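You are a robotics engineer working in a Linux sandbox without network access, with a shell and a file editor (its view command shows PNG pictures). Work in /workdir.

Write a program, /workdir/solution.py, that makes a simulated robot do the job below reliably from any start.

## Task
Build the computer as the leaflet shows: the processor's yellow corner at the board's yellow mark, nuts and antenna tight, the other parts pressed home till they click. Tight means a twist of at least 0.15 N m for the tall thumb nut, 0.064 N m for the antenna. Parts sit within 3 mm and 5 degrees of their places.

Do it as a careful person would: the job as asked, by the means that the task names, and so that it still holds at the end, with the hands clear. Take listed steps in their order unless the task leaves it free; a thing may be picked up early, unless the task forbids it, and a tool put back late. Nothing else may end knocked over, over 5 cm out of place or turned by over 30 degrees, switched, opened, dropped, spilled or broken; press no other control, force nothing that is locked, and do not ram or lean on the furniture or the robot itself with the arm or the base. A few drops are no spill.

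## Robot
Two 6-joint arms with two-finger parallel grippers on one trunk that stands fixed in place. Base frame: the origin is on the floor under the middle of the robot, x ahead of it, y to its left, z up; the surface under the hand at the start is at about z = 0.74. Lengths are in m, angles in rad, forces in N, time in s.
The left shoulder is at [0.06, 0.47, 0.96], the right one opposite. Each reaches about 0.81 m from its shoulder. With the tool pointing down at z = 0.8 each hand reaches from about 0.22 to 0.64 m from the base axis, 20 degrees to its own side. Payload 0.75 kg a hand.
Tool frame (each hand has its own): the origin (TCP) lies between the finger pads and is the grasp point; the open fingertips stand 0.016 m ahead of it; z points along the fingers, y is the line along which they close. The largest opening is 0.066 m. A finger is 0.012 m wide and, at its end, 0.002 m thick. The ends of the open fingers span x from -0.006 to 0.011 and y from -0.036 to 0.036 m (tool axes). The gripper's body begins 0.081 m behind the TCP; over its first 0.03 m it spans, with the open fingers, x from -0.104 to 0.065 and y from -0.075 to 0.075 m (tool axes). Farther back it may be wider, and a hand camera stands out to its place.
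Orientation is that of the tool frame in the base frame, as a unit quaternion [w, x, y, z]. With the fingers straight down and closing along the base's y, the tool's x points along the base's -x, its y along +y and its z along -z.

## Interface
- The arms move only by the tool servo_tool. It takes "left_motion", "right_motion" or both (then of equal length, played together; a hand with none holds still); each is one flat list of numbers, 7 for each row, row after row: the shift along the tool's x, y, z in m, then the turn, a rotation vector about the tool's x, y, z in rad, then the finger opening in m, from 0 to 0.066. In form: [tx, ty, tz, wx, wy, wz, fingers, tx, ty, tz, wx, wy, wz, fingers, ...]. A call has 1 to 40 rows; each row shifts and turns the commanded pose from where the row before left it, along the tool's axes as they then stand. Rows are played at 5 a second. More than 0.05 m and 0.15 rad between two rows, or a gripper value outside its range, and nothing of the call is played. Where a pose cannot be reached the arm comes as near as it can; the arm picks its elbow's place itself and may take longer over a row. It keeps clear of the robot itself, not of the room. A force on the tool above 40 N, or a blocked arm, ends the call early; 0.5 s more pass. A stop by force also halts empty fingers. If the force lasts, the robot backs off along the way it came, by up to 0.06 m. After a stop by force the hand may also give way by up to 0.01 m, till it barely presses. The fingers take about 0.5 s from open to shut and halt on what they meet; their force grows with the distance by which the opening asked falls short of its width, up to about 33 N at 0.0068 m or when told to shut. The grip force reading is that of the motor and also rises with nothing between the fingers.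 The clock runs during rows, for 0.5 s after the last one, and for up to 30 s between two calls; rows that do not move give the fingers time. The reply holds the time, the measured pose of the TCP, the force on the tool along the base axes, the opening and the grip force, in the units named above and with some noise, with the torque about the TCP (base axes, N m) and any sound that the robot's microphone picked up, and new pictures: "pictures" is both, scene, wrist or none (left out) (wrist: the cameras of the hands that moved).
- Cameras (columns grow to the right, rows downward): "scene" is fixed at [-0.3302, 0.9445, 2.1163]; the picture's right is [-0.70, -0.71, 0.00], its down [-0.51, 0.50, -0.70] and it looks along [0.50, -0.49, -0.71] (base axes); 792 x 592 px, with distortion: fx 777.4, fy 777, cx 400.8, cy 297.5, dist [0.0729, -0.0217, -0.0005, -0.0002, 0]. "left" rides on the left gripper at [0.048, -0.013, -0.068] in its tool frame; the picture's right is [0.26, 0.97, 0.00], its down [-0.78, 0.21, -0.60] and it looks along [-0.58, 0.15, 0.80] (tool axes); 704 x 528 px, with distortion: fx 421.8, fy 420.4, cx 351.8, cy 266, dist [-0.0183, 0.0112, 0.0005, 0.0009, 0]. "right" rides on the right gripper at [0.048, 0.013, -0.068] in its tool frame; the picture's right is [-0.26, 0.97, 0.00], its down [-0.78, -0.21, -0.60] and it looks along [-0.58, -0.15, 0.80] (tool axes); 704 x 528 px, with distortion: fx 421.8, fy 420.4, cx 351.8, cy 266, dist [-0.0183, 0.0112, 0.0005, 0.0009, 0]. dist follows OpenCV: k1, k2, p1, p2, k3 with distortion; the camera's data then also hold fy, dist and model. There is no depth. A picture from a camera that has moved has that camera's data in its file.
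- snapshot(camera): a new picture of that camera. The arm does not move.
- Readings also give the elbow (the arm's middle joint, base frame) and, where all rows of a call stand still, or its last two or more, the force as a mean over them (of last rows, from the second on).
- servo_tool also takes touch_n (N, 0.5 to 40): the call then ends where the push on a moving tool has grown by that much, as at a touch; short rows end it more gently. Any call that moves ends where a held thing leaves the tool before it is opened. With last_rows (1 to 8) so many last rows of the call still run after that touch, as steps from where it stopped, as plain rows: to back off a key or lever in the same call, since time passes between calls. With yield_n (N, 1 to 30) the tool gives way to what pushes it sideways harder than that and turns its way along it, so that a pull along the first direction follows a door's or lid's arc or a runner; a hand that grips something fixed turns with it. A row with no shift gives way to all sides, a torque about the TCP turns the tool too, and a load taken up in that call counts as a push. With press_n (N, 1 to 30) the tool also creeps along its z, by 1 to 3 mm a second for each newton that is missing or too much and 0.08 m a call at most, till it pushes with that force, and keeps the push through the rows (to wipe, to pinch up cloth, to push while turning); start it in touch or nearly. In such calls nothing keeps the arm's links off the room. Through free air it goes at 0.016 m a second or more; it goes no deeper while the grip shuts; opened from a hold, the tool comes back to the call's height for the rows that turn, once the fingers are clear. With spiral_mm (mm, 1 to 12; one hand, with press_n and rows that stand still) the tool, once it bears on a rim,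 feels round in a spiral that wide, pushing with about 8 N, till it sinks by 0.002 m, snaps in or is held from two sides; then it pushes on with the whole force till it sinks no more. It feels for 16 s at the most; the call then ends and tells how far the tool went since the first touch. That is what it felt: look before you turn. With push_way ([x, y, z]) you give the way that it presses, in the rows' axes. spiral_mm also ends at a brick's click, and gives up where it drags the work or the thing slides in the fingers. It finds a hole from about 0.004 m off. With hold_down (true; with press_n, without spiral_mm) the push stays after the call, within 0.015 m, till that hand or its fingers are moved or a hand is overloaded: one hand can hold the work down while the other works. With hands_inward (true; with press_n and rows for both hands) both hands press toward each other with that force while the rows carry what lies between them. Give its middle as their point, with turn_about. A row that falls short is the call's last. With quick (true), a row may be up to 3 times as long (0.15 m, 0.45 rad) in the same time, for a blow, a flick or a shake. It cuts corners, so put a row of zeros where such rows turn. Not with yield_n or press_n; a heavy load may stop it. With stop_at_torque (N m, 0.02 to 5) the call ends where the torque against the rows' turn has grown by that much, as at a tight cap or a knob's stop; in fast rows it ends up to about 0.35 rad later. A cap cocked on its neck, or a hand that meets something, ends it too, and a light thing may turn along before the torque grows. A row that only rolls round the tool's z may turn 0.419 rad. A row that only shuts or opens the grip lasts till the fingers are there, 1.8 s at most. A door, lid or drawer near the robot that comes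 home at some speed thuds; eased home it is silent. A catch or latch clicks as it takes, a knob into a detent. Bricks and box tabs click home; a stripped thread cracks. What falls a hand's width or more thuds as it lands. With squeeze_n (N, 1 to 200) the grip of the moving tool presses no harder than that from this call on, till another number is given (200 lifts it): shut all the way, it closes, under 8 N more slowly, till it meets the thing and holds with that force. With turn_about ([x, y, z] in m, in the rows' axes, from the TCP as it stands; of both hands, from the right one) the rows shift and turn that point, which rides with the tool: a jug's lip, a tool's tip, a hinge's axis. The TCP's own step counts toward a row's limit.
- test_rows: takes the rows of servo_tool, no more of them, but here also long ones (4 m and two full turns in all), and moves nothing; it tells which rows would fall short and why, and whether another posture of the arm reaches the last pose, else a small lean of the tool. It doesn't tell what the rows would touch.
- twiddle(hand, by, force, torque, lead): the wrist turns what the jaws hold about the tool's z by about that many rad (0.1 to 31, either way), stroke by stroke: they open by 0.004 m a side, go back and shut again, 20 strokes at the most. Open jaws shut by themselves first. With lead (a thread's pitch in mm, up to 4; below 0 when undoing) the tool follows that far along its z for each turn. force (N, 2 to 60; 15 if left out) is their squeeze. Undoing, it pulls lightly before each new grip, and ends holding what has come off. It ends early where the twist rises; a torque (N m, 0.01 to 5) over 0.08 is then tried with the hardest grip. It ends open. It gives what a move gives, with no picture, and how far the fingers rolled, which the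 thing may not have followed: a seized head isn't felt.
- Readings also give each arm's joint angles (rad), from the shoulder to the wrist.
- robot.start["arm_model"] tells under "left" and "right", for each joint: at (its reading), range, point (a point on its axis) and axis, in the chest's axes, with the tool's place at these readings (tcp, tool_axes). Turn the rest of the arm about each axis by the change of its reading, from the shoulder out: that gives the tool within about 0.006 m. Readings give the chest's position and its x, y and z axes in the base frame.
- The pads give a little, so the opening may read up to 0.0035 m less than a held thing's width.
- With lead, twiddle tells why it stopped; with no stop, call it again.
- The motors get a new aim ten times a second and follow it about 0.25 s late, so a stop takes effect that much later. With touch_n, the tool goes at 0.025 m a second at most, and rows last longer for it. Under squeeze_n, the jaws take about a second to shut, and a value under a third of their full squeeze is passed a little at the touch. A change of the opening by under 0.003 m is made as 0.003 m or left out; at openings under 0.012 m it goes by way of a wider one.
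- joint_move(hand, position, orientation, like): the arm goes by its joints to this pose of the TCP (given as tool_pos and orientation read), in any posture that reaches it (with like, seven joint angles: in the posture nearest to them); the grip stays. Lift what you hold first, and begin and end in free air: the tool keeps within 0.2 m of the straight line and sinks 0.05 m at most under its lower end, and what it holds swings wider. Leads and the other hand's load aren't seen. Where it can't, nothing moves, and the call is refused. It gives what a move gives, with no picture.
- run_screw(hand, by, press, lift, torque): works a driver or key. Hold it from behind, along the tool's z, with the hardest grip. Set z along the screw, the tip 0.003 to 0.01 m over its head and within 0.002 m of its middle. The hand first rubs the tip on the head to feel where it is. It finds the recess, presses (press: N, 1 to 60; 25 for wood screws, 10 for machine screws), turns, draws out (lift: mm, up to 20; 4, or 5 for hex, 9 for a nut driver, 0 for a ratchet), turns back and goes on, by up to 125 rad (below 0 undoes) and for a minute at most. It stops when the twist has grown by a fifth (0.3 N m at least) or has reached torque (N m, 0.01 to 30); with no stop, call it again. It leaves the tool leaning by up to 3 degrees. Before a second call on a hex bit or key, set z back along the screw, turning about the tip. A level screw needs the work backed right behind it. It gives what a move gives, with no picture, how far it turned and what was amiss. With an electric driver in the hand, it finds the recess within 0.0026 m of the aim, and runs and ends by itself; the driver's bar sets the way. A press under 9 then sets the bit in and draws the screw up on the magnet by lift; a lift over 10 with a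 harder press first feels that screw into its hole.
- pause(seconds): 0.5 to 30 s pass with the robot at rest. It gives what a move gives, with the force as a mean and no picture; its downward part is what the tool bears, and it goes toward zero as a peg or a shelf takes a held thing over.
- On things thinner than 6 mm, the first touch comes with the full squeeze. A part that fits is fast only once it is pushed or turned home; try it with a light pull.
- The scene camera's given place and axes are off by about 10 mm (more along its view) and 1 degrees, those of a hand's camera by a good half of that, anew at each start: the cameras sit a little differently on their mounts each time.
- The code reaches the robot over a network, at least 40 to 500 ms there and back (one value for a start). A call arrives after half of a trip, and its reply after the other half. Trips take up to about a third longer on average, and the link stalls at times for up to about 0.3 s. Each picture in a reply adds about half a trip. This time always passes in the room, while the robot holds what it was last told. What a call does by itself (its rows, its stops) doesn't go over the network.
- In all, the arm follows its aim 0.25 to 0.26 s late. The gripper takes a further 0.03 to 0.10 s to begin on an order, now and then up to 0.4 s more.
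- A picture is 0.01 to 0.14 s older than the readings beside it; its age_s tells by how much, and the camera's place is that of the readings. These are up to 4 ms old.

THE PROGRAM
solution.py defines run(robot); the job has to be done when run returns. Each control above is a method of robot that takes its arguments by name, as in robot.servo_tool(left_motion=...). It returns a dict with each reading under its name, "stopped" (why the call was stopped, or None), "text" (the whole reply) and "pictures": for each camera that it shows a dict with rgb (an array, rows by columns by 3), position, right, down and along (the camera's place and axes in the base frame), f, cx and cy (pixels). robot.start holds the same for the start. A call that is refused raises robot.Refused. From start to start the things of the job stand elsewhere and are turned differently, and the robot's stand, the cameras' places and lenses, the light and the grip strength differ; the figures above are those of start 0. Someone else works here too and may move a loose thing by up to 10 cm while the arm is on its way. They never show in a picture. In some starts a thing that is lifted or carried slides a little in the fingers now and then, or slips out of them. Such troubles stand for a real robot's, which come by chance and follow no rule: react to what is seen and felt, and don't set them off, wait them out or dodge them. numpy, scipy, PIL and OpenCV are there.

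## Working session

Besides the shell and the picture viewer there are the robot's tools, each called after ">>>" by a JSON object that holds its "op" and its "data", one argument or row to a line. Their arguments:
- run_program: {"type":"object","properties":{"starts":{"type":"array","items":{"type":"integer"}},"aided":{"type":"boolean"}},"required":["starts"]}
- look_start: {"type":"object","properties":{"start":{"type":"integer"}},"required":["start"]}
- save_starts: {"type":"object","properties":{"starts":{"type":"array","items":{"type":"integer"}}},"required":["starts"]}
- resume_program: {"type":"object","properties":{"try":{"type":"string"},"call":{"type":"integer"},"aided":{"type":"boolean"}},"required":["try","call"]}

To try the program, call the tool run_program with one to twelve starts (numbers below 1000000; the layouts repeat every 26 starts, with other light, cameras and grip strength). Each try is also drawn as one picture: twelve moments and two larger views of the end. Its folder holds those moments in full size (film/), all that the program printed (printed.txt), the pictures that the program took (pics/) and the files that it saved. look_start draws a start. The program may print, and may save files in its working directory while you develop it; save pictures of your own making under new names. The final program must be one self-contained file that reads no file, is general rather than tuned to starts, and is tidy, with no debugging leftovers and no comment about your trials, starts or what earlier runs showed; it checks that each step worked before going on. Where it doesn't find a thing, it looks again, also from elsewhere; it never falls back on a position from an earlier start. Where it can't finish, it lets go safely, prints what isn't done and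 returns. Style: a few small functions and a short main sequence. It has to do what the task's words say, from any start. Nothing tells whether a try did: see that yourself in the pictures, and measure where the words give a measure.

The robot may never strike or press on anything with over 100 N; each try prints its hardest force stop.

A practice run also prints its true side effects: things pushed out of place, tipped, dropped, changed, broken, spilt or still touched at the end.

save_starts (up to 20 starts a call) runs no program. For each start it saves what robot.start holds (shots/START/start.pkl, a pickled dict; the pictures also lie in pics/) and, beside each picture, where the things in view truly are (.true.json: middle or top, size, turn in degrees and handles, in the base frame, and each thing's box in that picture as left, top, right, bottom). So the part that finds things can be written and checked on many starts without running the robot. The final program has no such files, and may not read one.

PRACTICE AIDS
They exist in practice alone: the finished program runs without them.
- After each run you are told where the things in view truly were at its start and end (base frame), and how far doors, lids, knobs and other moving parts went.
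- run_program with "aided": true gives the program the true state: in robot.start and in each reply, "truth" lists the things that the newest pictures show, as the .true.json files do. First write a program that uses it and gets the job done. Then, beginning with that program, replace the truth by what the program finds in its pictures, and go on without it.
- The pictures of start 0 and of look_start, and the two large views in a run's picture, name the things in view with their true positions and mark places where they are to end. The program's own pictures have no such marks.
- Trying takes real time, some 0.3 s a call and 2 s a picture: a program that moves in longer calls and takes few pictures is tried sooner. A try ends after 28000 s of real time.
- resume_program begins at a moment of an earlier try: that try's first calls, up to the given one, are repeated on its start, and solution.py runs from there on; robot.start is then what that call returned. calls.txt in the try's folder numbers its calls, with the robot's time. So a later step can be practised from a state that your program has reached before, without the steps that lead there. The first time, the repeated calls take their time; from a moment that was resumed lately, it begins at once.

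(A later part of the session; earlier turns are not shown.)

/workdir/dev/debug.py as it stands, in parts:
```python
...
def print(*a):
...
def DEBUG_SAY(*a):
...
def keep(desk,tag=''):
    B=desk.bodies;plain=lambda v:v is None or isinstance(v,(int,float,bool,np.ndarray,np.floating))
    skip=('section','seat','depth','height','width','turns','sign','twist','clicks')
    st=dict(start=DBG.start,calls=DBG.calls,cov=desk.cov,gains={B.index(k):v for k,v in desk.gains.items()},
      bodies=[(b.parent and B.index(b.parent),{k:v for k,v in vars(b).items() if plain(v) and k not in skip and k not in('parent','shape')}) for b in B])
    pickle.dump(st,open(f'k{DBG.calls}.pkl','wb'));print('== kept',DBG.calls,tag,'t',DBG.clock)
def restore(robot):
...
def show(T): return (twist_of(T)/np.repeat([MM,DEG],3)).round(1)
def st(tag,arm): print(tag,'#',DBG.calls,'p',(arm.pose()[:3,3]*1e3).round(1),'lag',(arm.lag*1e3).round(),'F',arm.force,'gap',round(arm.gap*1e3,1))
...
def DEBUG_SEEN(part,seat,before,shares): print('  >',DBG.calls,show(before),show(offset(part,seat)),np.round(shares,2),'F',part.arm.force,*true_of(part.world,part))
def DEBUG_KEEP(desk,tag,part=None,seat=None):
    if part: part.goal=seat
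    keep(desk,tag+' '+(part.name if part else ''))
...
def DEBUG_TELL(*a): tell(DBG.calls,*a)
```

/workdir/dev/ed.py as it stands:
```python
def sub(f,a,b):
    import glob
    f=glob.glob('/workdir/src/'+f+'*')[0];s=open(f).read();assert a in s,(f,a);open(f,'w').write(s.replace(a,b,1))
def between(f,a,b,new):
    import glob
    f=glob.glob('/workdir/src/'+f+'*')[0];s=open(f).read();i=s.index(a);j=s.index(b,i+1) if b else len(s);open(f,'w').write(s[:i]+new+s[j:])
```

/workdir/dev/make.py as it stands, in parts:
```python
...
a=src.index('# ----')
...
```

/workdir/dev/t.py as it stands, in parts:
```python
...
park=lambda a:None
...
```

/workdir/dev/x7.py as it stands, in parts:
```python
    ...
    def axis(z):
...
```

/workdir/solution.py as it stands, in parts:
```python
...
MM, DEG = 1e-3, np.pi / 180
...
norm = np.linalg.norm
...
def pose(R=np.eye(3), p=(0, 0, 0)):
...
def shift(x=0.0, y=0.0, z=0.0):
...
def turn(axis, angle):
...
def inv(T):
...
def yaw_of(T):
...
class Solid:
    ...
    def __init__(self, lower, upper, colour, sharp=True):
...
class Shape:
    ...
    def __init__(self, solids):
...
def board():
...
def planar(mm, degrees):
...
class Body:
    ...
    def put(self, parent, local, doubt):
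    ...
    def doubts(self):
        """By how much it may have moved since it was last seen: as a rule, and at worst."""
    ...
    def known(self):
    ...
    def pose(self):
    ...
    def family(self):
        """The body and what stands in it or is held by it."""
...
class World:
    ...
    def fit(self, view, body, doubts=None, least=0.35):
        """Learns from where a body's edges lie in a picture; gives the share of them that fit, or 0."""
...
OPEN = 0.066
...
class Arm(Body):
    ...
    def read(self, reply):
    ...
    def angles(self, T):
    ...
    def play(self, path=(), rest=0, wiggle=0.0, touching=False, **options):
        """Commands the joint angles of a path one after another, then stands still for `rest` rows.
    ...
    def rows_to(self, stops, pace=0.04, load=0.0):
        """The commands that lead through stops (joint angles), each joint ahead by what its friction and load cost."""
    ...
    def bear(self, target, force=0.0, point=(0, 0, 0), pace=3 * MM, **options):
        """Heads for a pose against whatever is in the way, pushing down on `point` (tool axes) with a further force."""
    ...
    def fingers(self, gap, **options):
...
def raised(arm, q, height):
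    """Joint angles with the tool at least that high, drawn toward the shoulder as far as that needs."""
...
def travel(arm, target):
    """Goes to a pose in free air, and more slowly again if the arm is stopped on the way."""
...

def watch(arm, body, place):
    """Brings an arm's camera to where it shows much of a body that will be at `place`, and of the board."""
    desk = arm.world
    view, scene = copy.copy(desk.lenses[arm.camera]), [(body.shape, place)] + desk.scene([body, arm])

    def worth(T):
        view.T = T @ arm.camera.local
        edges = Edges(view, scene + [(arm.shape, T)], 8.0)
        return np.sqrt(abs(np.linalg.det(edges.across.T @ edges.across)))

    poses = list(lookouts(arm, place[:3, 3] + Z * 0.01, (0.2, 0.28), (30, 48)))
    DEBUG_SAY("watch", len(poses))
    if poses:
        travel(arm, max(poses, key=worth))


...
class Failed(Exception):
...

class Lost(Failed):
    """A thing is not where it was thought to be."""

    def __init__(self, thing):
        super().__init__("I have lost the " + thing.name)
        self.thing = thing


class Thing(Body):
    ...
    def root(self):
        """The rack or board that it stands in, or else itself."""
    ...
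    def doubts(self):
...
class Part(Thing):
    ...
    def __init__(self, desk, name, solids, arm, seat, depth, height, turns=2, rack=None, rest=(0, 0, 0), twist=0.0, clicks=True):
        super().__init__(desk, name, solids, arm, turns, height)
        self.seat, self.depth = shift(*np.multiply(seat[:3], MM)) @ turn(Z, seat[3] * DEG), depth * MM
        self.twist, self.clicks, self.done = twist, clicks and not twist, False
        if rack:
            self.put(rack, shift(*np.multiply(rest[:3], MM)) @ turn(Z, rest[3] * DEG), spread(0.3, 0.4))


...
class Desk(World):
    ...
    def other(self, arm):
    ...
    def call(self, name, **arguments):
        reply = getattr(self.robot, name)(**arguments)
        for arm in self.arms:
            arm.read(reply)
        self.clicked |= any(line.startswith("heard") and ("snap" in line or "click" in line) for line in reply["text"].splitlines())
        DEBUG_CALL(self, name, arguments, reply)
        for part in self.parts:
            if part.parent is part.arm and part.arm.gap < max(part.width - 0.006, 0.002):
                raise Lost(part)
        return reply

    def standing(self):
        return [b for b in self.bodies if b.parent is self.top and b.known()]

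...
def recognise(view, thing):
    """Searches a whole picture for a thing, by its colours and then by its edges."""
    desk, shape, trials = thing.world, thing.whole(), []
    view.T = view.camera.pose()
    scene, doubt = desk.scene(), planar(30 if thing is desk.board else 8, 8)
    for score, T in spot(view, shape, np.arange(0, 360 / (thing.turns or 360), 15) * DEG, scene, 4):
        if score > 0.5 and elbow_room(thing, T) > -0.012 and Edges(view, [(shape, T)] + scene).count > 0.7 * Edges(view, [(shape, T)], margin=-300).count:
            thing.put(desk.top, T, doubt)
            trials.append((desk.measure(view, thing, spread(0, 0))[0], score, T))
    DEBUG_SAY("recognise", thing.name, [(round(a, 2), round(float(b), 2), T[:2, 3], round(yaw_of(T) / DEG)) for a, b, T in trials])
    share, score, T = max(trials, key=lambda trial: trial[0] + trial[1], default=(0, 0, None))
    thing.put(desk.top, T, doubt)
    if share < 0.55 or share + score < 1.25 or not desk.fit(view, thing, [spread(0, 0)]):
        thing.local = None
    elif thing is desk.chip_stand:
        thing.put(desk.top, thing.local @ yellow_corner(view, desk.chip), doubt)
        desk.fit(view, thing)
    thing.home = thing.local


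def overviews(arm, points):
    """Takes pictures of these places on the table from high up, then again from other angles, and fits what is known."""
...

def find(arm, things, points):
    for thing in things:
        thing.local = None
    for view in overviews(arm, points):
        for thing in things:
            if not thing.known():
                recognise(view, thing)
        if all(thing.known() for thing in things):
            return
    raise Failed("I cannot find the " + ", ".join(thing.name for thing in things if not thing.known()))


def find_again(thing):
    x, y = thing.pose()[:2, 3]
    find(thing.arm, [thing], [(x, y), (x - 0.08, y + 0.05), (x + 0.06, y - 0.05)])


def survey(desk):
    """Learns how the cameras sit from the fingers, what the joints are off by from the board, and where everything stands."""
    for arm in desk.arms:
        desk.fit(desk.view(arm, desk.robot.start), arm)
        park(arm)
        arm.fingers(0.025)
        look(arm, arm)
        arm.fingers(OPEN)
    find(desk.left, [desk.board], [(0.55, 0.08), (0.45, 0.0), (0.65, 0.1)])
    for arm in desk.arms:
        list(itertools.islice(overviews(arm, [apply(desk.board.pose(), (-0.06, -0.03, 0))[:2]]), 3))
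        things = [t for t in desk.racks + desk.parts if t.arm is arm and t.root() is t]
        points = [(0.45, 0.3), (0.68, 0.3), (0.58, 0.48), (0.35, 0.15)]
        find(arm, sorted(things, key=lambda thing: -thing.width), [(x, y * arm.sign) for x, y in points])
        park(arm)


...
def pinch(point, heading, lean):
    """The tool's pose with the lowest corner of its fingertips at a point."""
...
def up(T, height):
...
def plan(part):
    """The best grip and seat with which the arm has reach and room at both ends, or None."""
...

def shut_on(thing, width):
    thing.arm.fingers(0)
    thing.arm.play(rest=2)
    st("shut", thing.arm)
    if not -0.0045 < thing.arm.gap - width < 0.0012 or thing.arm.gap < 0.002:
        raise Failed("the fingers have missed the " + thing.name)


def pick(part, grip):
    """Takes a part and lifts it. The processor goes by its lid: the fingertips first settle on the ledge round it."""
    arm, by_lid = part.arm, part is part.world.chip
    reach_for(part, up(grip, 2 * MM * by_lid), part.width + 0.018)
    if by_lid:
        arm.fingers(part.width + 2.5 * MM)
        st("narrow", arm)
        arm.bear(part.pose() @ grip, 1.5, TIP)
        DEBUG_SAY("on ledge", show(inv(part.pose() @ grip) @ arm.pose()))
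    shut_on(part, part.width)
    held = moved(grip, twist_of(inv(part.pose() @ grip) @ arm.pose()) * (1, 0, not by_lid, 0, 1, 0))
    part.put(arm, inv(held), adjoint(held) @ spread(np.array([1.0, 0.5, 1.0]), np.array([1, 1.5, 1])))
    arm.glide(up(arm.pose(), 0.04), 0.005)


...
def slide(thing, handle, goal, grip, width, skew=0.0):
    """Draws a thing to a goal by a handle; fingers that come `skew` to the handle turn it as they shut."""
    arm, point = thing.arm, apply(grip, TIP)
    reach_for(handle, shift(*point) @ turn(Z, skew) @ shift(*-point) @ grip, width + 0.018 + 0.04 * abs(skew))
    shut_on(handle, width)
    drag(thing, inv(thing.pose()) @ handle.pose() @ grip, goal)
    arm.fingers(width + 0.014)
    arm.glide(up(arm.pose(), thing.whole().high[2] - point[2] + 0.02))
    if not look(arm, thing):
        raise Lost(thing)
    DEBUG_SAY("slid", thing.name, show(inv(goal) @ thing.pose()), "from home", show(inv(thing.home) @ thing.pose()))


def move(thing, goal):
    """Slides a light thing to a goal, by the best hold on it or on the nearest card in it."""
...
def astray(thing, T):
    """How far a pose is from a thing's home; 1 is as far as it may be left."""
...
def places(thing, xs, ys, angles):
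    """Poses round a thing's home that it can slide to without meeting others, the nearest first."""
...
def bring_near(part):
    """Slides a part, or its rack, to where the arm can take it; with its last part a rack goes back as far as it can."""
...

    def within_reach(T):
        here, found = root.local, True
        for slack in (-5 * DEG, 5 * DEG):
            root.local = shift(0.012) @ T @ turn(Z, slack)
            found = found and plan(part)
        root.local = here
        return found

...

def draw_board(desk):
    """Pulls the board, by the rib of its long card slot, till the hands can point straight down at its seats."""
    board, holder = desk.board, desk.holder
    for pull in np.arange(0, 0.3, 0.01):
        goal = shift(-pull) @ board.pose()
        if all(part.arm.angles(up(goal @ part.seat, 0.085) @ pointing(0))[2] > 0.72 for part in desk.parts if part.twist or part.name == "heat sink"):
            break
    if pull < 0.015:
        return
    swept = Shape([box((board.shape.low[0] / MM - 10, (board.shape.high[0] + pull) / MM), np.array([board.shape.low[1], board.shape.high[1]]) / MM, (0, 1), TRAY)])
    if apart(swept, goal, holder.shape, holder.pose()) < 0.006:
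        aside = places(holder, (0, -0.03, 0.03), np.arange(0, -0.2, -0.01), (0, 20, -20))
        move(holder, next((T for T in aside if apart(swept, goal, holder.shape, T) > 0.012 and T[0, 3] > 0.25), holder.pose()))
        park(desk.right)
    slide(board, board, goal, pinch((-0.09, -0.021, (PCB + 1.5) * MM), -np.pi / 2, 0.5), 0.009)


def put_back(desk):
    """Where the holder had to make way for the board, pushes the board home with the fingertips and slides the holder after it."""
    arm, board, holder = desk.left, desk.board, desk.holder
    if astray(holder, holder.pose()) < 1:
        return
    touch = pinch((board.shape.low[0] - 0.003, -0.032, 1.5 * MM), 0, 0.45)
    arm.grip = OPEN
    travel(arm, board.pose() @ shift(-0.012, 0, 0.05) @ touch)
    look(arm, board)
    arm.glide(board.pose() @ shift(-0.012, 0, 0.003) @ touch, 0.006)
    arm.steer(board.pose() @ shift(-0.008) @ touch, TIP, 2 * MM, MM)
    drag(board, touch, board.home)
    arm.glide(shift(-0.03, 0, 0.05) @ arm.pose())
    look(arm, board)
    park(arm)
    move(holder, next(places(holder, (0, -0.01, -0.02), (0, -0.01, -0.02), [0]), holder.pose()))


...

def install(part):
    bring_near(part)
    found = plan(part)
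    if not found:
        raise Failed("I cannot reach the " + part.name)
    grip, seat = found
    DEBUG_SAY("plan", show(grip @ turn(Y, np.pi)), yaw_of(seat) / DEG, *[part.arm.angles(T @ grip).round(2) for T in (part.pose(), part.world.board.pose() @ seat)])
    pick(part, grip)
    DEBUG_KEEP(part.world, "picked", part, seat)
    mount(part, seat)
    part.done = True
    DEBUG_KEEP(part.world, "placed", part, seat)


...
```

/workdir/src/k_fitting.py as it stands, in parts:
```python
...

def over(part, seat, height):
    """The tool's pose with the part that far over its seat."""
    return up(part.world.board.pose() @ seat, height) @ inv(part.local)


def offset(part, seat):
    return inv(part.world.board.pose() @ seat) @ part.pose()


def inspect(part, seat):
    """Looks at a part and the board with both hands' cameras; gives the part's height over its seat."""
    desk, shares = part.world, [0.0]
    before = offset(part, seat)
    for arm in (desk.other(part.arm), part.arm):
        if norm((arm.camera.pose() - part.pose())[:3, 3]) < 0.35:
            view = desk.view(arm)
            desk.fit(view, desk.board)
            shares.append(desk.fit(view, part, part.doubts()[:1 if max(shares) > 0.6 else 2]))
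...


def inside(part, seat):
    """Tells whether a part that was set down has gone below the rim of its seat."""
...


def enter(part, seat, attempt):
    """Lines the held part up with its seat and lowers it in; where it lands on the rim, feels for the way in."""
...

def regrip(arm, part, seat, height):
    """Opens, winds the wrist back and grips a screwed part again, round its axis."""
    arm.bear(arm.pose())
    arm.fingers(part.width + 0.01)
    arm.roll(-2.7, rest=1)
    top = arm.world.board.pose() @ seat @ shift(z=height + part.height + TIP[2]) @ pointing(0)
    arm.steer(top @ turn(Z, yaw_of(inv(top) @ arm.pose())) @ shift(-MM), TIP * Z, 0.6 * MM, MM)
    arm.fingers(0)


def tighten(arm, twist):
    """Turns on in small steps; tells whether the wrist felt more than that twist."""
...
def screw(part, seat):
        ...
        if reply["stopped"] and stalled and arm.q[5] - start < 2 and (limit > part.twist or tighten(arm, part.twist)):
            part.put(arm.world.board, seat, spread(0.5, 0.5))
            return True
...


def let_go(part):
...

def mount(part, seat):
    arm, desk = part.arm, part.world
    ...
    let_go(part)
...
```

```bash
cd /workdir; for d in runs/031*; do echo $d; grep -v " fit \|travel\|watch\|kept\|recognise\|stroke\|^drag\|^press\|yellow\|^  File\|^    [a-z~^]" $d/say.txt | sed -n '/===== proc/,/===== cooler/p' | cut -c1-170 | head -24; done
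```

```text
runs/031_start26
   . ===== processor
   . plan [ -5.7   0.   22.4   0.  -30.    0. ] 0.0 [-0.38  1.01  0.95  0.38  0.78 -0.9 ] [-0.91  0.7   1.56  0.63  0.65 -1.43]
   . at grip [-0.2  0.6 -0.1 -0.4  0.4  0. ]
narrow # 72 p [678.7 279.9 781. ] lag [-0.  1.  9. -0. -7.  0.] F [-10.4   5.6   2.5] gap 35.6
   . on ledge [-0.  -0.3  1.1 -0.1 -0.1 -0.2]
shut # 75 p [677.8 278.7 777.8] lag [  3. -24.   7. -11.  -3.  13.] F [ 5.3 -0.9  0. ] gap 32.8
  > 80 [ 3.1  0.6 37.1 -0.1 -1.7 -0.5] [ 2.9  1.4 36.2  0.2 -2.2 -0.7] [0.   0.68 0.57] F [-0.8  0.2  2.6] true z 59 [ 1.5  3.8 -0.4] 1
  > 83 [-1.8  1.6  5.5  0.3  0.4  0.2] [-1.2  1.3  5.8  0.2 -0.  -0.1] [0.   0.63 0.61] F [-7.   7.6  3.6] true z 28 [ 1.2  3.3 -0.9] 1
  > 89 [-0.4 -1.3  5.3 -0.2  0.2 -0.4] [-0.8 -1.5  5.  -0.2  0.1  0. ] [0.   0.66 0.66] F [-3.2  5.3  3.1] true z 27 [ 2.   2.7 -0.6] 1
  > 96 [ 0.  -0.2  0.1 -0.2  0.1  0.3] [ 0.1 -0.1  0.  -0.  -0.6  0.2] [0.   0.63 0.7 ] F [-2.4  2.5  4.9] true z 23 [ 1.9  3.  -0.6] 0
  > 99 [-0.2 -0.1 -0.3 -0.2  0.   0.2] [-0.4 -0.3  0.1 -0.2 -1.   0.2] [0.   0.73 0.7 ] F [-4.1  6.5  7.8] true z 23 [ 1.4  2.8 -0.5] 0
  > 104 [-0.2 -0.5  0.3 -0.3 -0.9  0.5] [-0.2 -0.9  0.2 -0.  -0.9  0.4] [0.   0.77 0.71] F [-0.1 -0.3 -7.5] true z 23 [ 1.4  2.1 -0.4] 0
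   . ===== cooler
runs/031_start29
   . ===== processor
   . plan [  0.5   0.   21.7   0.  -10.    0. ] 0.0 [-0.49  0.81  1.27  0.06  0.87 -0.29] [-0.97  0.82  1.25  0.19  0.97 -1.14]
   . at grip [ 0.1 -0.5  0.1  0.2 -0.   0.2]
narrow # 98 p [556.5 221.1 780.1] lag [ 0.  4.  3. -5. -1.  7.] F [-7.6  3.9  2.2] gap 35.6
   . on ledge [-1.   0.2 -0.4  0.1 -0.4 -0. ]
shut # 101 p [557.3 221.3 778.4] lag [-0. 10. -0. -3.  7.  6.] F [-6.9  3.7  4.5] gap 32.8
  > 106 [ 2.1  0.6 34.6  0.2 -1.   0.1] [ 2.6  0.6 32.8  0.9 -3.8  0.3] [0.   0.63 0.74] F [-0.9  1.   2.3] true z 55 [ 1.8  1.7 -0.9] 2
  > 109 [-0.8  1.6  6.2  0.1 -0.   0.2] [-2.8  0.7 10.1 -0.4  4.4 -0.2] [0.   0.57 0.6 ] F [-8.1  9.8  2.7] true z 28 [-0.1  0.9  3.5] 2
  > 115 [ 0.3 -0.4  6.4  0.1 -0.   0.1] [ 1.7 -0.1  3.3  0.9 -3.2  0.4] [0.   0.71 0.6 ] F [  8.3 -11.6  -3.2] true z 25 [ 0.8  1.2 -0.3] 2
  > 122 [-1.1  0.4  0.8 -0.2  0.1  0.4] [-1.5  0.5  1.2 -0.1 -0.4  0.4] [0.   0.83 0.45] F [-5.5  8.   6.9] true z 23 [0.9 0.6 0.7] 0
  > 125 [-1.5  0.4  1.1 -0.   0.1  0.5] [-1.4  0.4  1.5  0.   1.4  0.2] [0.   0.77 0.65] F [-8.1  9.5 10. ] true z 23 [0.9 1.3 0.9] 0
  > 130 [-1.3  0.3  1.5  0.1  1.5  0.7] [-1.4  0.2  1.9  0.4  1.7  0.7] [0.   0.81 0.69] F [ 4.5 -7.  -5.8] true z 23 [0.8 1.5 1.3] 0
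   . ===== cooler
runs/031_start35
   . ===== processor
   . plan [ -7.1   0.   22.2   0.  -35.    0. ] 0.0 [-0.33  1.05  0.91  0.36  0.57 -0.58] [-0.97  0.7   1.61  0.9   0.6  -1.64]
   . at grip [-1.3  0.7 -0.8 -0.  -0.5  0. ]
narrow # 73 p [715.7 294.6 781.3] lag [  0. -26.   2.   6.   5.   0.] F [19.3 -7.5 -6.2] gap 36.0
   . on ledge [-2.  -0.5 -3.2  0.3 -0.  -0.1]
shut # 76 p [714.8 293.7 781.3] lag [-0. 15.  1.  8. -2. -5.] F [-17.7   7.    4.6] gap 0.0
76 mishap the fingers have missed the processor
   . plan [ -7.1   0.   22.2   0.  -35.    0. ] 0.0 [-0.33  1.06  0.9   0.37  0.58 -0.59] [-0.97  0.7   1.61  0.9   0.6  -1.64]
   . at grip [-0.3 -0.7 -0.2  0.2  0.2  0.2]
narrow # 91 p [712.  296.3 779.7] lag [ 0.  5. -2. -3. -4. 11.] F [-17.4   6.4   3.9] gap 36.0
   . on ledge [ 1.1  0.3  1.3  0.  -0.  -0.3]
shut # 94 p [712.6 296.6 776.4] lag [-1.  8. -0. -3.  7.  4.] F [-5.3  1.1  5.4] gap 32.6
  > 99 [ 4.6  0.9 38.9 -0.2 -2.  -0. ] [ 5.7  1.2 38.5 -0.2 -4.4 -0.1] [0.   0.68 0.36] F [-0.3 -0.2  4.1] true z 61 [-6.7  1.6 -0.9] 2
  > 102 [-1.3  1.2  5.7  0.1  0.2  0.1] [-1.   0.1  5.7  0.2  0.5  0.1] [0.   0.61 0.48] F [-5.3  8.8  3. ] true z 28 [-7.2  0.3 -0.7] 2
  > 108 [0.6 1.  5.6 0.3 0.1 0.1] [0.2 0.6 5.6 0.1 0.3 0.1] [0.   0.56 0.46] F [-2.7  3.5  1.3] true z 28 [-7.   0.8  0.2] 2
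  > 115 [-0.6  0.4  0.4 -0.3  0.1  0.2] [-0.9  0.4  0.9 -0.1  1.8  0.4] [0.   0.62 0.42] F [-2.7  2.2  6.1] true z 23 [-8.   0.5  0.6] 1
  > 118 [ 0.2 -0.4  0.5 -0.2 -0.   0.4] [ 0.8  0.2  0.3 -0.   0.1 -0.1] [0.   0.79 0.45] F [ 0.6 -1.2 10.4] true z 23 [-7.3  1.1  0. ] 0
  > 123 [ 0.7 -0.4  0.6 -0.2 -0.1 -0. ] [ 0.3 -0.8  0.3 -0.1 -0.9  0.1] [0.   0.74 0.6 ] F [ 3.3 -3.3 -6.4] true z 23 [-7.9  0.7 -0. ] 0
   . ===== cooler
runs/031_start38
   . ===== processor
   . plan [ -1.1   0.   22.1   0.  -15.    0. ] 0.0 [-0.38  0.8   1.32  0.08  0.77 -0.15] [-0.87  0.77  1.35  0.3   0.87 -1.02]
   . at grip [-0.3 -0.2  0.4  0.1  0.   0.3]
narrow # 70 p [587.9 273.1 779.4] lag [-0.  5.  0. -0. -3.  2.] F [-11.9   4.2   1.3] gap 36.0
   . on ledge [-1.4  0.2 -1.5  0.1 -0.1 -0.3]
shut # 73 p [588.6 273.5 779.1] lag [-1. 10.  5. -1. -2.  6.] F [ 2.1 -0.6  5.2] gap 32.8
  > 78 [ 4.   1.8 34.1  0.3 -1.3  0. ] [ 2.9  1.6 32.8  0.5 -2.  -0.4] [0.   0.66 0.66] F [-0.9  1.   3.4] true z 54 [-2.5 -1.5 -0. ] 2
  > 81 [-1.8  0.8  6.   0.4  0.3  0.2] [-0.8 -0.1  5.8  0.1 -0.3  0.1] [0.   0.62 0.59] F [-8.3 10.   2.2] true z 28 [-2.  -2.2  0. ] 1
  > 87 [-0.4  0.7  5.2  0.2  0.1 -0.2] [-0.1  0.2  5.3  0.1  0.  -0. ] [0.   0.58 0.57] F [-3.7  3.6  0.8] true z 27 [-2.4 -1.9 -0.4] 1
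  > 94 [-0.2  0.2  0.9 -0.   0.1  0.3] [-1.2  0.2  1.9  0.5  1.   0.4] [0.   0.54 0.65] F [-1.3  1.2  7.4] true z 23 [-3.4 -2.   1.1] 1
  > 97 [-0.6  0.2  4.7  0.5  0.1 -0.2] [ 0.8  0.2  4.   0.9 -1.   0.2] [0.   0.63 0.56] F [ 7.8 -8.4 -4.7] true z 26 [-2.6 -2.2  0.2] 1
  > 103 [-0.   0.5  6.3  0.2  0.2  0.1] [0.3 0.1 6.7 0.1 0.1 0.2] [0.   0.66 0.58] F [  9.1 -11.1  -3.4] true z 29 [-2.2 -2.3 -0.1] 1
  > 110 [-1.3  0.4  0.5  0.1  0.1 -0. ] [-1.   0.8  0.2  0.5  0.2 -0. ] [0.   0.63 0.56] F [-5.3  5.4  7.5] true z 23 [-2.5 -1.6 -0.6] 0
  > 113 [-1.1  0.8  0.2  0.4  0.3 -0. ] [-1.   0.8  0.1  0.7  0.4  0. ] [0.   0.72 0.56] F [-2.7  3.5  9.9] true z 23 [-2.3 -1.7 -0.7] 0
  > 118 [-0.8  0.8 -0.   0.7  0.4  0. ] [-0.4  0.8  0.   0.7 -1.  -0.2] [0.   0.81 0.57] F [ 1.3 -1.2 -5.9] true z 23 [-1.7 -1.6 -0.8] 0
   . ===== cooler
runs/031_start42
   . ===== processor
   . plan [-11.2   0.   20.8   0.  -50.    0. ] 0.0 [-0.49  1.18  0.78  0.92  0.84 -1.45] [-0.96  0.66  1.88  1.51  0.72 -2.32]
   . at grip [-0.2  0.6  0.6 -0.1 -0.1 -0.6]
narrow # 76 p [705.2 249.  776.9] lag [-1.  5. -2. -1.  0.  0.] F [-3.6  1.5  2.5] gap 35.8
   . on ledge [-0.1  0.2 -0.3 -0.2  0.4 -0.2]
shut # 79 p [705.1 248.4 775.7] lag [-0.  9.  2. -9. -3.  1.] F [ 7.6 -5.5  3.6] gap 33.0
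  > 84 [ 4.   0.4 37.9 -0.1 -1.5 -0.2] [ 3.7  1.3 37.3  0.  -2.2 -0.9] [0.   0.74 0.56] F [-0.4 -0.3  3.4] true z 59 [ 0.  -0.7 -0.7] 2
  > 87 [-3.   2.5  7.1  0.1  0.2  0.1] [-2.5  2.2  7.2 -0.1 -0.3 -0.1] [0.   0.57 0.6 ] F [-5.1  6.1  5.3] true z 30 [ 1.1 -1.1 -0.8] 1
  > 93 [ 0.4 -0.3  5.6  0.1 -0.2  0.1] [ 0.6 -0.2  5.3  0.2 -0.3  0.2] [0.   0.55 0.55] F [-0.2  1.2  2.3] true z 28 [-0.  -1.4 -0.7] 1
  > 98 [-0.7  0.3  0.6 -0.3  0.2  0.2] [-1.3  0.4  0.5  0.2 -0.1 -0.2] [0.   0.65 0.6 ] F [ 0.7 -1.6  5.8] true z 23 [ 0.4 -0.8 -0.5] 1
  > 101 [-1.3  0.9 -0.2  0.3  0.1 -0.1] [-1.5  0.7  0.3  0.2 -0.6 -0.2] [0.   0.65 0.6 ] F [-3.5  2.3 10.3] true z 23 [ 0.3 -1.4 -0.7] 0
  > 106 [-1.3  0.8  0.4  0.1 -0.6 -0.1] [-1.7  0.4  0.7  0.  -0.4 -0. ] [0.   0.68 0.74] F [ 5.8 -8.  -8.1] true z 23 [-0.5 -1.5 -0.3] 0
   . ===== cooler
runs/031_start49
   . ===== processor
   . plan [ -2.6   0.   22.4   0.  -20.    0. ] 0.0 [-0.36  0.94  1.05  0.03  0.79 -0.09] [-1.02  0.76  1.39  0.39  0.84 -1.28]
   . at grip [ 2.2  1.6  2.  -0.2  0.4  0.3]
narrow # 102 p [640.3 255.6 777.6] lag [-0.  5. -2. -1.  2.  5.] F [-2.4  1.8  2.5] gap 36.6
   . on ledge [ 1.   1.5  0.4 -0.2  0.2 -0.5]
shut # 105 p [641.4 254.5 777.5] lag [-2.  8. -1. -3.  3. 11.] F [-2.8  1.4  3.5] gap 36.0
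105 mishap the fingers have missed the processor
   . plan [ -2.6   0.   22.4   0.  -20.    0. ] 0.0 [-0.36  0.95  1.04  0.02  0.8  -0.09] [-1.02  0.76  1.39  0.39  0.84 -1.28]
   . at grip [-0.   0.4 -0.1  0.1 -0.3  0.3]
narrow # 122 p [641.3 253.7 779.7] lag [ 1.  5.  1. -1. -1.  7.] F [ 2.7 -1.6  1.8] gap 36.0
   . on ledge [ 0.8  0.9  0.6 -0.   0.2 -0.6]
shut # 125 p [641.6 254.  777.3] lag [-1.  8.  0.  0.  1.  7.] F [-4.9  2.5  4.2] gap 32.8
  > 130 [ 3.4  2.2 34.3  0.3 -1.5  0.2] [ 3.6  1.1 34.3  0.1 -3.   0.5] [0.   0.71 0.6 ] F [0.  0.1 2.3] true z 56 [-2.2 -1.3 -0.2] 2
  > 133 [-0.9  0.3  4.2  0.3  0.  -0.2] [-0.  -0.5  4.3  0.  -0.3 -0. ] [0.   0.45 0.6 ] F [-5.9  7.6  2.7] true z 27 [-1.6 -1.  -0.2] 1
  > 139 [0.1 0.2 4.9 0.4 0.2 0.1] [-0.3  0.   5.   0.3  0.4  0.2] [0.   0.47 0.6 ] F [-1.7  2.   1.4] true z 27 [-3.1 -1.4 -0.5] 1
  > 144 [-0.1  0.3  0.3 -0.1 -0.   0.4] [-0.3  0.8  0.2  0.  -0.8 -0.1] [0.   0.69 0.76] F [ 1.6 -1.5  7.3] true z 23 [-2.9 -0.8 -0.3] 0
  > 147 [-0.5  0.6  0.1 -0.2  0.3  0.6] [-0.4  0.7 -0.2  0.7  0.3  1. ] [0.   0.64 0.66] F [-5.5  9.3  8.2] true z 23 [-3.1 -1.1 -0.7] 0
  > 152 [-0.6 -0.  -0.4  0.5  0.4  1.4] [-0.5 -0.2  0.9  1.1 -1.1  1.3] [0.   0.76 0.69] F [ 3.3 -6.5 -5.5] true z 23 [-3.2 -1.3  0.4] 0
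   . ===== cooler
```

```bash
cd /workdir && grep -v " fit \|travel\|watch\|kept\|recognise\|stroke\|^press\|yellow\|^  File\|^    [a-z~^]" runs/031_start29/say.txt | sed -n '/===== cooler/,$p' | cut -c1-150 | head -14;  grep -v " fit \|travel\|watch\|kept\|recognise\|stroke\|^press\|yellow\|^  File\|^    [a-z~^]" runs/031_start38/say.txt | sed -n '/===== cooler/,$p' | cut -c1-150 | head -12; grep "  ! " runs/031_start35/say.txt | cut -c1-120; python3 dev/pics.py 31 0,0,704,528 0.9 0 >/dev/null; python3 - <<'E'
import glob,cv2,numpy as np
f=sorted(glob.glob('/workdir/runs/031_start29/f01[3-6]*cooler*'));print([x[-22:] for x in f])
cv2.imwrite('/workdir/dev/s.png',np.hstack([cv2.imread(f[i]) for i in (-3,-1)]))
E
```

```text
   . ===== cooler
   . move cooler 4.4383 [  0.   32.2  31.9 -39.  -39.  -83.7] 16.0 [-16.3  11.6   0.    0.    0.   24. ]
   . at grip [ 0.2  0.1  0.3  0.   0.1 -0.1]
shut # 144 p [752.1 304.7 771.4] lag [ 2.  4. -1.  6.  6. -3.] F [-1.4  0.3  2.3] gap 58.3
144 mishap the fingers have missed the cooler
   . move cooler 4.4828 [  0.   32.2  31.9 -39.  -39.  -83.7] 16.0 [-16.3  11.6   0.    0.    0.   24. ]
   . at grip [ 1.2 -1.1  0.5  0.4  0.4 -0.7]
shut # 162 p [751.6 304.8 770.3] lag [-0.  4. -1.  5.  0. -2.] F [-11.1   0.3   4. ] gap 58.3
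162 mishap the fingers have missed the cooler
   . move cooler 4.5215 [  0.   32.2  31.9 -39.  -39.  -83.7] 16.0 [-16.3  11.6   0.    0.    0.   24. ]
   . at grip [-0.3  0.7  0.2 -0.3 -0.1  0. ]
shut # 179 p [752.5 305.1 771.2] lag [-0.  4.  2. -1.  0. -2.] F [-10.1  -0.1   4.9] gap 57.2
drag # 180 p [729.7 306.6 771. ] lag [ -2.   0.   2.  32.   2. -40.] F [14.6 -2.3  0.3] gap 57.2
   . slid cooler [ -1.2  -1.9  -0.4  -0.   -0.  -12.9] from home [-16.7   9.4  -0.4  -0.   -0.   11.1]
   . ===== cooler
   . move cooler 3.4591 [-30.9   0.   32.5   0.  -45.    0. ] -16.0 [-16.1  11.9   0.    0.    0.  -18. ]
   . at grip [ 0.   0.3  0.6 -0.4  0.3  0.1]
shut # 134 p [737.2 328.9 771.3] lag [-1.  4.  0.  3.  1.  1.] F [-10.4   3.7   2.1] gap 56.7
drag # 135 p [719.9 339.2 769.5] lag [  9. -10.  17.   2.  -1.   2.] F [17.6 -8.7 -1.1] gap 56.0
   . slid cooler [ 2.  -4.2 -0.7  0.1  0.   7.1] from home [-15.5   7.3  -0.7   0.1   0.  -10.9]
   . plan [-11.2   0.   31.9   0.  -50.    0. ] 0.0 [-0.34  1.18  0.79  1.    0.72 -1.39] [-1.05  0.7   1.7   1.38  0.75 -2.11]
   . at grip [ 0.1 -0.1  0.5 -0.1 -0.2  0. ]
shut # 151 p [742.2 348.3 770.7] lag [ 1.  4. -0.  1.  0.  0.] F [-7.4  0.9  4.5] gap 55.4
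  > 156 [ 1.9  3.3 45.7  0.5 -1.5  0.1] [ 1.8  3.9 44.2  0.9 -1.1  0.2] [0.   0.92 0.67] F [-1.   0.2  1.1] true z 71 [-1.2 -1.7 -0.3] 2
  > 159 [-2.1  2.9 16.9  0.9  0.2 -0.1] [-2.4  2.7 17.   0.7  0.4 -0.1] [0.   0.82 0.63] F [-5.8  8.1  2.8] true z 45 [-2.  -2.4 -0.5] 1
  > 164 [-0.  -0.  16.2 -0.3  0.2  0.1] [ 0.3 -0.3 16.1 -0.5  0.2  0.1] [0.   0.85 0.65] F [-1.8  2.7  1.9] true z 44 [-2.6 -2.3 -0.5] 1
  ! 138 servo_tool {} stopped in row 3 (left hand): the force on the tool passed its limit at 40 N (the readings are fro
['9/f0134_165_cooler.jpg', '9/f0136_166_cooler.jpg', '9/f0152_167_cooler.jpg', '9/f0154_168_cooler.jpg']
```

View /workdir/dev/s.png

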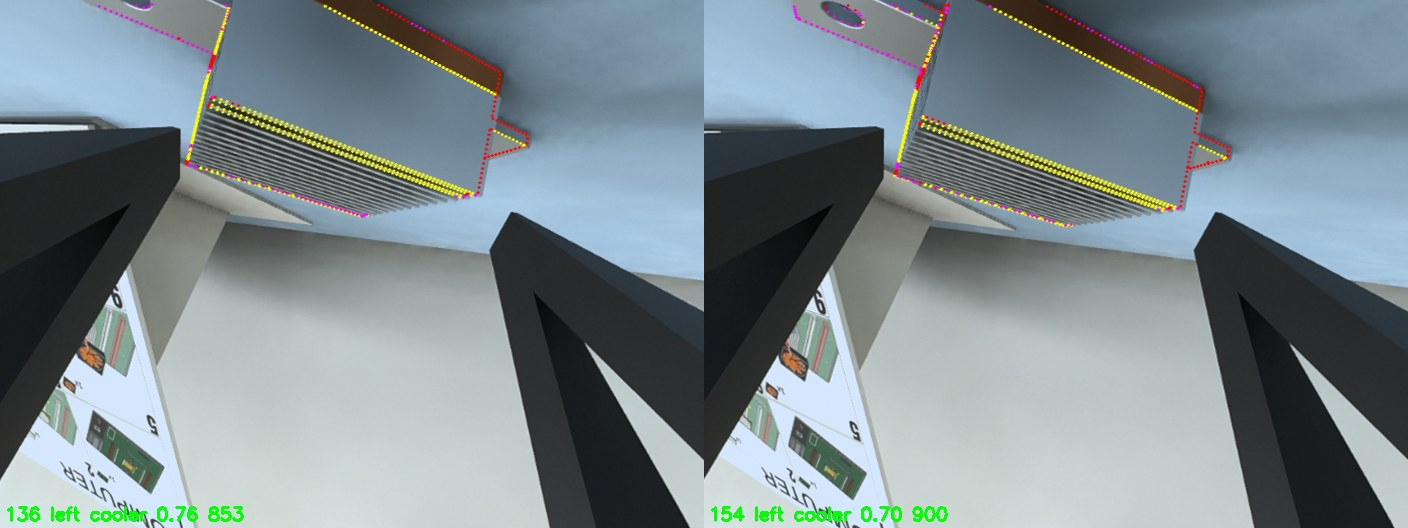

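```bash
cd /workdir && python3 - <<'E'
exec(open('/workdir/dev/ed.py').read())
between('j','def shut_on(','def pick(','''def shut_on(thing, width, slack=1.2 * MM):
    thing.arm.fingers(0)
    thing.arm.play(rest=2)
    st("shut", thing.arm)
    if not -0.0045 < thing.arm.gap - width < slack or thing.arm.gap < 0.002:
        raise Failed("the fingers have missed the " + thing.name)


''')
sub('j','    shut_on(handle, width)\n','    shut_on(handle, width, 6 * MM)\n')
between('j','    def within_reach(T):','def draw_board','''    def within_reach(T, spare):
        here, found = root.local, True
        for slack in (-5 * DEG, 5 * DEG):
            root.local = shift(spare) @ T @ turn(Z, slack)
            found = found and plan(part)
        root.local = here
        return found

    if root is part.world.board or plan(part) and not (root.family()[1:] == [part] and root is not part.world.holder and astray(root, root.pose()) > 1):
        return
    for spare in (0.035, 0.012) if root is part else [0.012]:
        for goal in places(root, np.arange(0, -0.13, -0.02), (0, 0.03 * part.arm.sign), range(-60, 61, 6)):
            if within_reach(goal, spare):
                return move(root, goal)


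''')
sub('g','def watch(arm, body, place):','def watch(arm, body, place, skip=0):')
sub('g','travel(arm, max(poses, key=worth))','travel(arm, sorted(poses, key=worth, reverse=True)[skip % len(poses)])')
sub('h','''        self.twist, self.clicks, self.done = twist, clicks and not twist, False
''','''        self.twist, self.clicks, self.done = twist, clicks and not twist, False
        self.origin, self.mounts = None, 0
''')
sub('h','''    def __init__(self, thing):''','''    def __init__(self, thing):''')
sub('h','''    def standing(self):''','''    def held(self):
        return [part for part in self.parts if part.parent is part.arm]

    def standing(self):''')
sub('h','''        for part in self.parts:
            if part.parent is part.arm and part.arm.gap < max(part.width - 0.006, 0.002):
                raise Lost(part)''','''        for part in self.held():
            if part.arm.gap < max(part.width - 0.006, 0.002):
                part.put(self.top, part.pose(), planar(8, 8))
                raise Lost(part)''')
between('i','def find_again','def survey','''def find_again(thing):
    (x, y), desk = thing.pose()[:2, 3], thing.world
    arm = desk.other(thing.arm) if any(part.arm is thing.arm for part in desk.held()) else thing.arm
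    find(arm, [thing], [(x, y), (x - 0.08, y + 0.05), (x + 0.06, y - 0.05)])


''')
# the seat is a property of the part from here on
import re,glob
f=glob.glob('/workdir/src/k_*')[0];s=open(f).read()
s=s.replace('(part, seat, ','(part, ').replace('(part, seat)','(part)').replace('regrip(arm, part, seat, height)','regrip(part, height)')
s=s.replace('board.pose() @ seat','board.pose() @ part.seat').replace('arm.world.board, seat,','arm.world.board, part.seat,').replace('DEBUG_SEEN(part, before','DEBUG_SEEN(part, part.seat, before')
open(f,'w').write(s)
between('k','def inspect','def inside','''def inspect(part):
    """Looks at a part and the board with both hands' cameras; gives the part's height over its seat."""
    desk, shares, boards = part.world, [0.0], []
    before = offset(part)
    for arm in (desk.other(part.arm), part.arm):
        if norm((arm.camera.pose() - part.pose())[:3, 3]) < 0.35:
            view = desk.view(arm)
            boards.append(desk.fit(view, desk.board))
            shares.append(desk.fit(view, part, part.doubts()[:1 if max(shares) > 0.6 else 2]))
    DEBUG_SEEN(part, part.seat, before, boards + shares[1:])
    if not any(boards):
        raise Lost(desk.board)
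    if not any(shares):
        raise Failed("I have lost sight of the " + part.name)
    return offset(part)[2, 3]


''')
sub('k','''grips a screwed part again, round its axis."""
''','''grips a screwed part again, round its axis."""
    arm = part.arm
''')
sub('k','''TIP * Z, 0.6 * MM, MM)
    arm.fingers(0)
''','''TIP * Z, 0.6 * MM, MM)
    arm.fingers(0)
    if arm.gap < 0.002:
        raise Lost(part)
''')
between('k','def mount',None,'''def mount(part):
    arm, desk = part.arm, part.world
    travel(arm, over(part, part.depth + 0.025))
    watch(desk.other(arm), part, up(desk.board.pose() @ part.seat, part.depth), 3 * part.mounts)
    part.mounts += 1
    inspect(part)
    desk.clicked = False
    if not any(enter(part, attempt) and (screw if part.twist else press)(part) for attempt in range(5)):
        raise Failed("the " + part.name + " does not go in")
    part.done = part.clicks or bool(part.twist)
    let_go(part)
    if inspect(part) > 2.6 * MM and not part.done:
        raise Failed("the " + part.name + " does not lie flat")
    part.done = True
''')
between('l','def install',None,'''def fetch(part):
    bring_near(part)
    found = plan(part)
    if not found:
        raise Failed("I cannot reach the " + part.name)
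    grip, part.seat = found
    DEBUG_SAY("plan", show(grip @ turn(Y, np.pi)), yaw_of(part.seat) / DEG, *[part.arm.angles(T @ grip).round(2) for T in (part.pose(), part.world.board.pose() @ part.seat)])
    part.origin = part.pose()
    pick(part, grip)
    DEBUG_KEEP(part.world, "picked", part)


def install(part):
    if not part.done:
        if part.parent is not part.arm:
            park(part.world.other(part.arm))
            fetch(part)
        mount(part)
    DEBUG_KEEP(part.world, "placed", part)


def withdraw(arm):
    """Stops pushing, opens an empty hand and lifts the hand a little."""
    arm.bear(arm.pose())
    if len(arm.family()) == 1:
        arm.fingers(min(OPEN, arm.gap + 0.014))
    arm.play(arm.rows_to([raised(arm, arm.q, min(arm.pose()[2, 3] + 0.05, 1.0))], 0.008))


def persist(desk, step, *arguments):
    """Does a step; after a mishap, gets the hands clear, looks again and starts the step anew."""
    mishap = None
    for _ in range(6):
        try:
            for arm in desk.arms if mishap else ():
                withdraw(arm)
            if isinstance(mishap, Lost):
                find_again(mishap.thing)
            return step(*arguments)
        except Failed as error:
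            DEBUG_TELL("mishap", error)
            DEBUG_KEEP(desk, "mishap")
            mishap = error
    raise mishap


def build(desk):
    for part in desk.parts:
        DEBUG_SAY("=====", part.name)
        persist(desk, install, part)
    persist(desk, put_back, desk)


def run(robot):
    desk = Desk(robot)
    survey(desk)
    DEBUG_KEEP(desk, "surveyed")
    persist(desk, draw_board, desk)
    DEBUG_KEEP(desk, "drawn")
    build(desk)
    for arm in desk.arms:
        park(arm)
''')
sub('j','''        return
    touch = pinch(''','''        return
    park(desk.right)
    touch = pinch(''')
between('i','def find(','def find_again','''def find(arm, things, points):
    for thing in things:
        thing.local = None
    for view in overviews(arm, points):
        for thing in things:
            if not thing.known():
                recognise(view, thing)
        if all(thing.known() for thing in things):
            return
    raise Hopeless("I cannot find the " + ", ".join(thing.name for thing in things if not thing.known()))


''')
sub('h','class Lost(Failed):','class Hopeless(Exception):\n    pass\n\n\nclass Lost(Failed):')
sub('i','    thing.home = thing.local\n','    if thing.known():\n        thing.home = thing.local if thing.home is None else thing.home\n')
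E
sed -i "s/skip=('section','seat',/skip=('section',/; s/^def DEBUG_KEEP(desk,tag,part=None,seat=None):/def DEBUG_KEEP(desk,tag,part=None):\n    if part and tag=='placed' and getattr(part,'told',0): return\n    if part and tag=='placed': part.told=1/; /if part: part.goal=seat/d" dev/debug.py
cat > dev/xb.py <<'E'
def run(robot):
    desk=restore(robot)
    build(desk)
    for arm in desk.arms: park(arm)
E
grep -n "seat" src/k_fitting.py | grep -v "part.seat\|\"\"\"" ; python3 dev/make.py && python3 -m pyflakes solution.py | grep -v "STATE\|redefinition\|imported but" ; python3 dev/t.py 3 12 24
```

```text
 3 [holder [-21 -45   0] ln10 sk0 p[0 0]] [0.40] 15 [cooler [-33  22  24] ln50 sk16 p[ 0 21]] 40 15 5 25 20 5 25 5 5 0 5 0 5 [card r [-19   4 -24] ln20 sk-10 p[0 0]] 30 [card r [ 0  0 -6] ln20 sk0 p[0 0]] 20 4
12 [0.44] 15 [cooler [-32  22 -18] ln50 sk-10 p[-21   0]] 35 15 5 25 15 5 20 5 20 15 5 5 0 [card r [  0   0 -12] ln25 sk-10 p[  0 -43]] 45 30 4
24 [holder [-24 -31  20] ln5 sk0 p[0 0]] [0.44] 20 [cooler [-33  22 -18] ln45 sk-10 p[-21   0]] 35 10 5 30 5 0 10 0 35 25 10 20 5 [card r [-20   0 -12] ln20 sk0 p[0 0]] 45 35 4
python3.13: No module named pyflakes
```

```bash
cd /workdir && python3 - <<'E'
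exec(open('/workdir/dev/ed.py').read())
sub('i','    if thing.known():\n        thing.home = thing.local if thing.home is None else thing.home\n','    thing.home = thing.local\n')
between('i','def find_again','def survey','''def find_again(thing):
    """Searches round a thing's last place. Where someone has moved it, its home has moved along."""
    desk, last, home = thing.world, thing.pose(), thing.home
    arm, (x, y) = desk.other(thing.arm) if len(thing.arm.family()) > 1 else thing.arm, last[:2, 3]
    find(arm, [thing], [(x, y), (x - 0.08, y + 0.05), (x + 0.06, y - 0.05)])
    if not isinstance(thing, Part):
        thing.home = thing.local @ inv(last) @ home


''')
E
python3 dev/make.py; python3 - <<'E'
import ast,builtins
src=open('/workdir/solution.py').read();t=ast.parse(src)
defs={n.id for n in ast.walk(t) if isinstance(n,ast.Name) and isinstance(n.ctx,ast.Store)}|{n.name for n in ast.walk(t) if isinstance(n,(ast.FunctionDef,ast.ClassDef,ast.ExceptHandler))}|{(a.asname or a.name) for n in ast.walk(t) if isinstance(n,(ast.Import,ast.ImportFrom)) for a in n.names}
import symtable
def walk(s):
    for x in s.get_symbols():
        if x.is_global() and x.is_referenced() and x.get_name() not in G and not hasattr(builtins,x.get_name()): print('undefined',s.get_name(),x.get_name())
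    for c in s.get_children(): walk(c)
S=symtable.symtable(src,'s','exec');G={x.get_name() for x in S.get_symbols() if x.is_assigned() or x.is_imported() or x.is_namespace()};walk(S)
open('/workdir/dev/lint.py','w').write('''import symtable,builtins
src=open('/workdir/solution.py').read()
def walk(s):
    for x in s.get_symbols():
        if x.is_global() and x.is_referenced() and x.get_name() not in G and not hasattr(builtins,x.get_name()): print('undefined',s.get_name(),x.get_name())
    for c in s.get_children(): walk(c)
S=symtable.symtable(src,'s','exec');G={x.get_name() for x in S.get_symbols() if x.is_assigned() or x.is_imported() or x.is_namespace()};walk(S)
''')
E
df -h /workdir | tail -1; du -sh runs
```

```text
/dev/vda        252G  3.0G   79G   4% /
1.3G	runs
```

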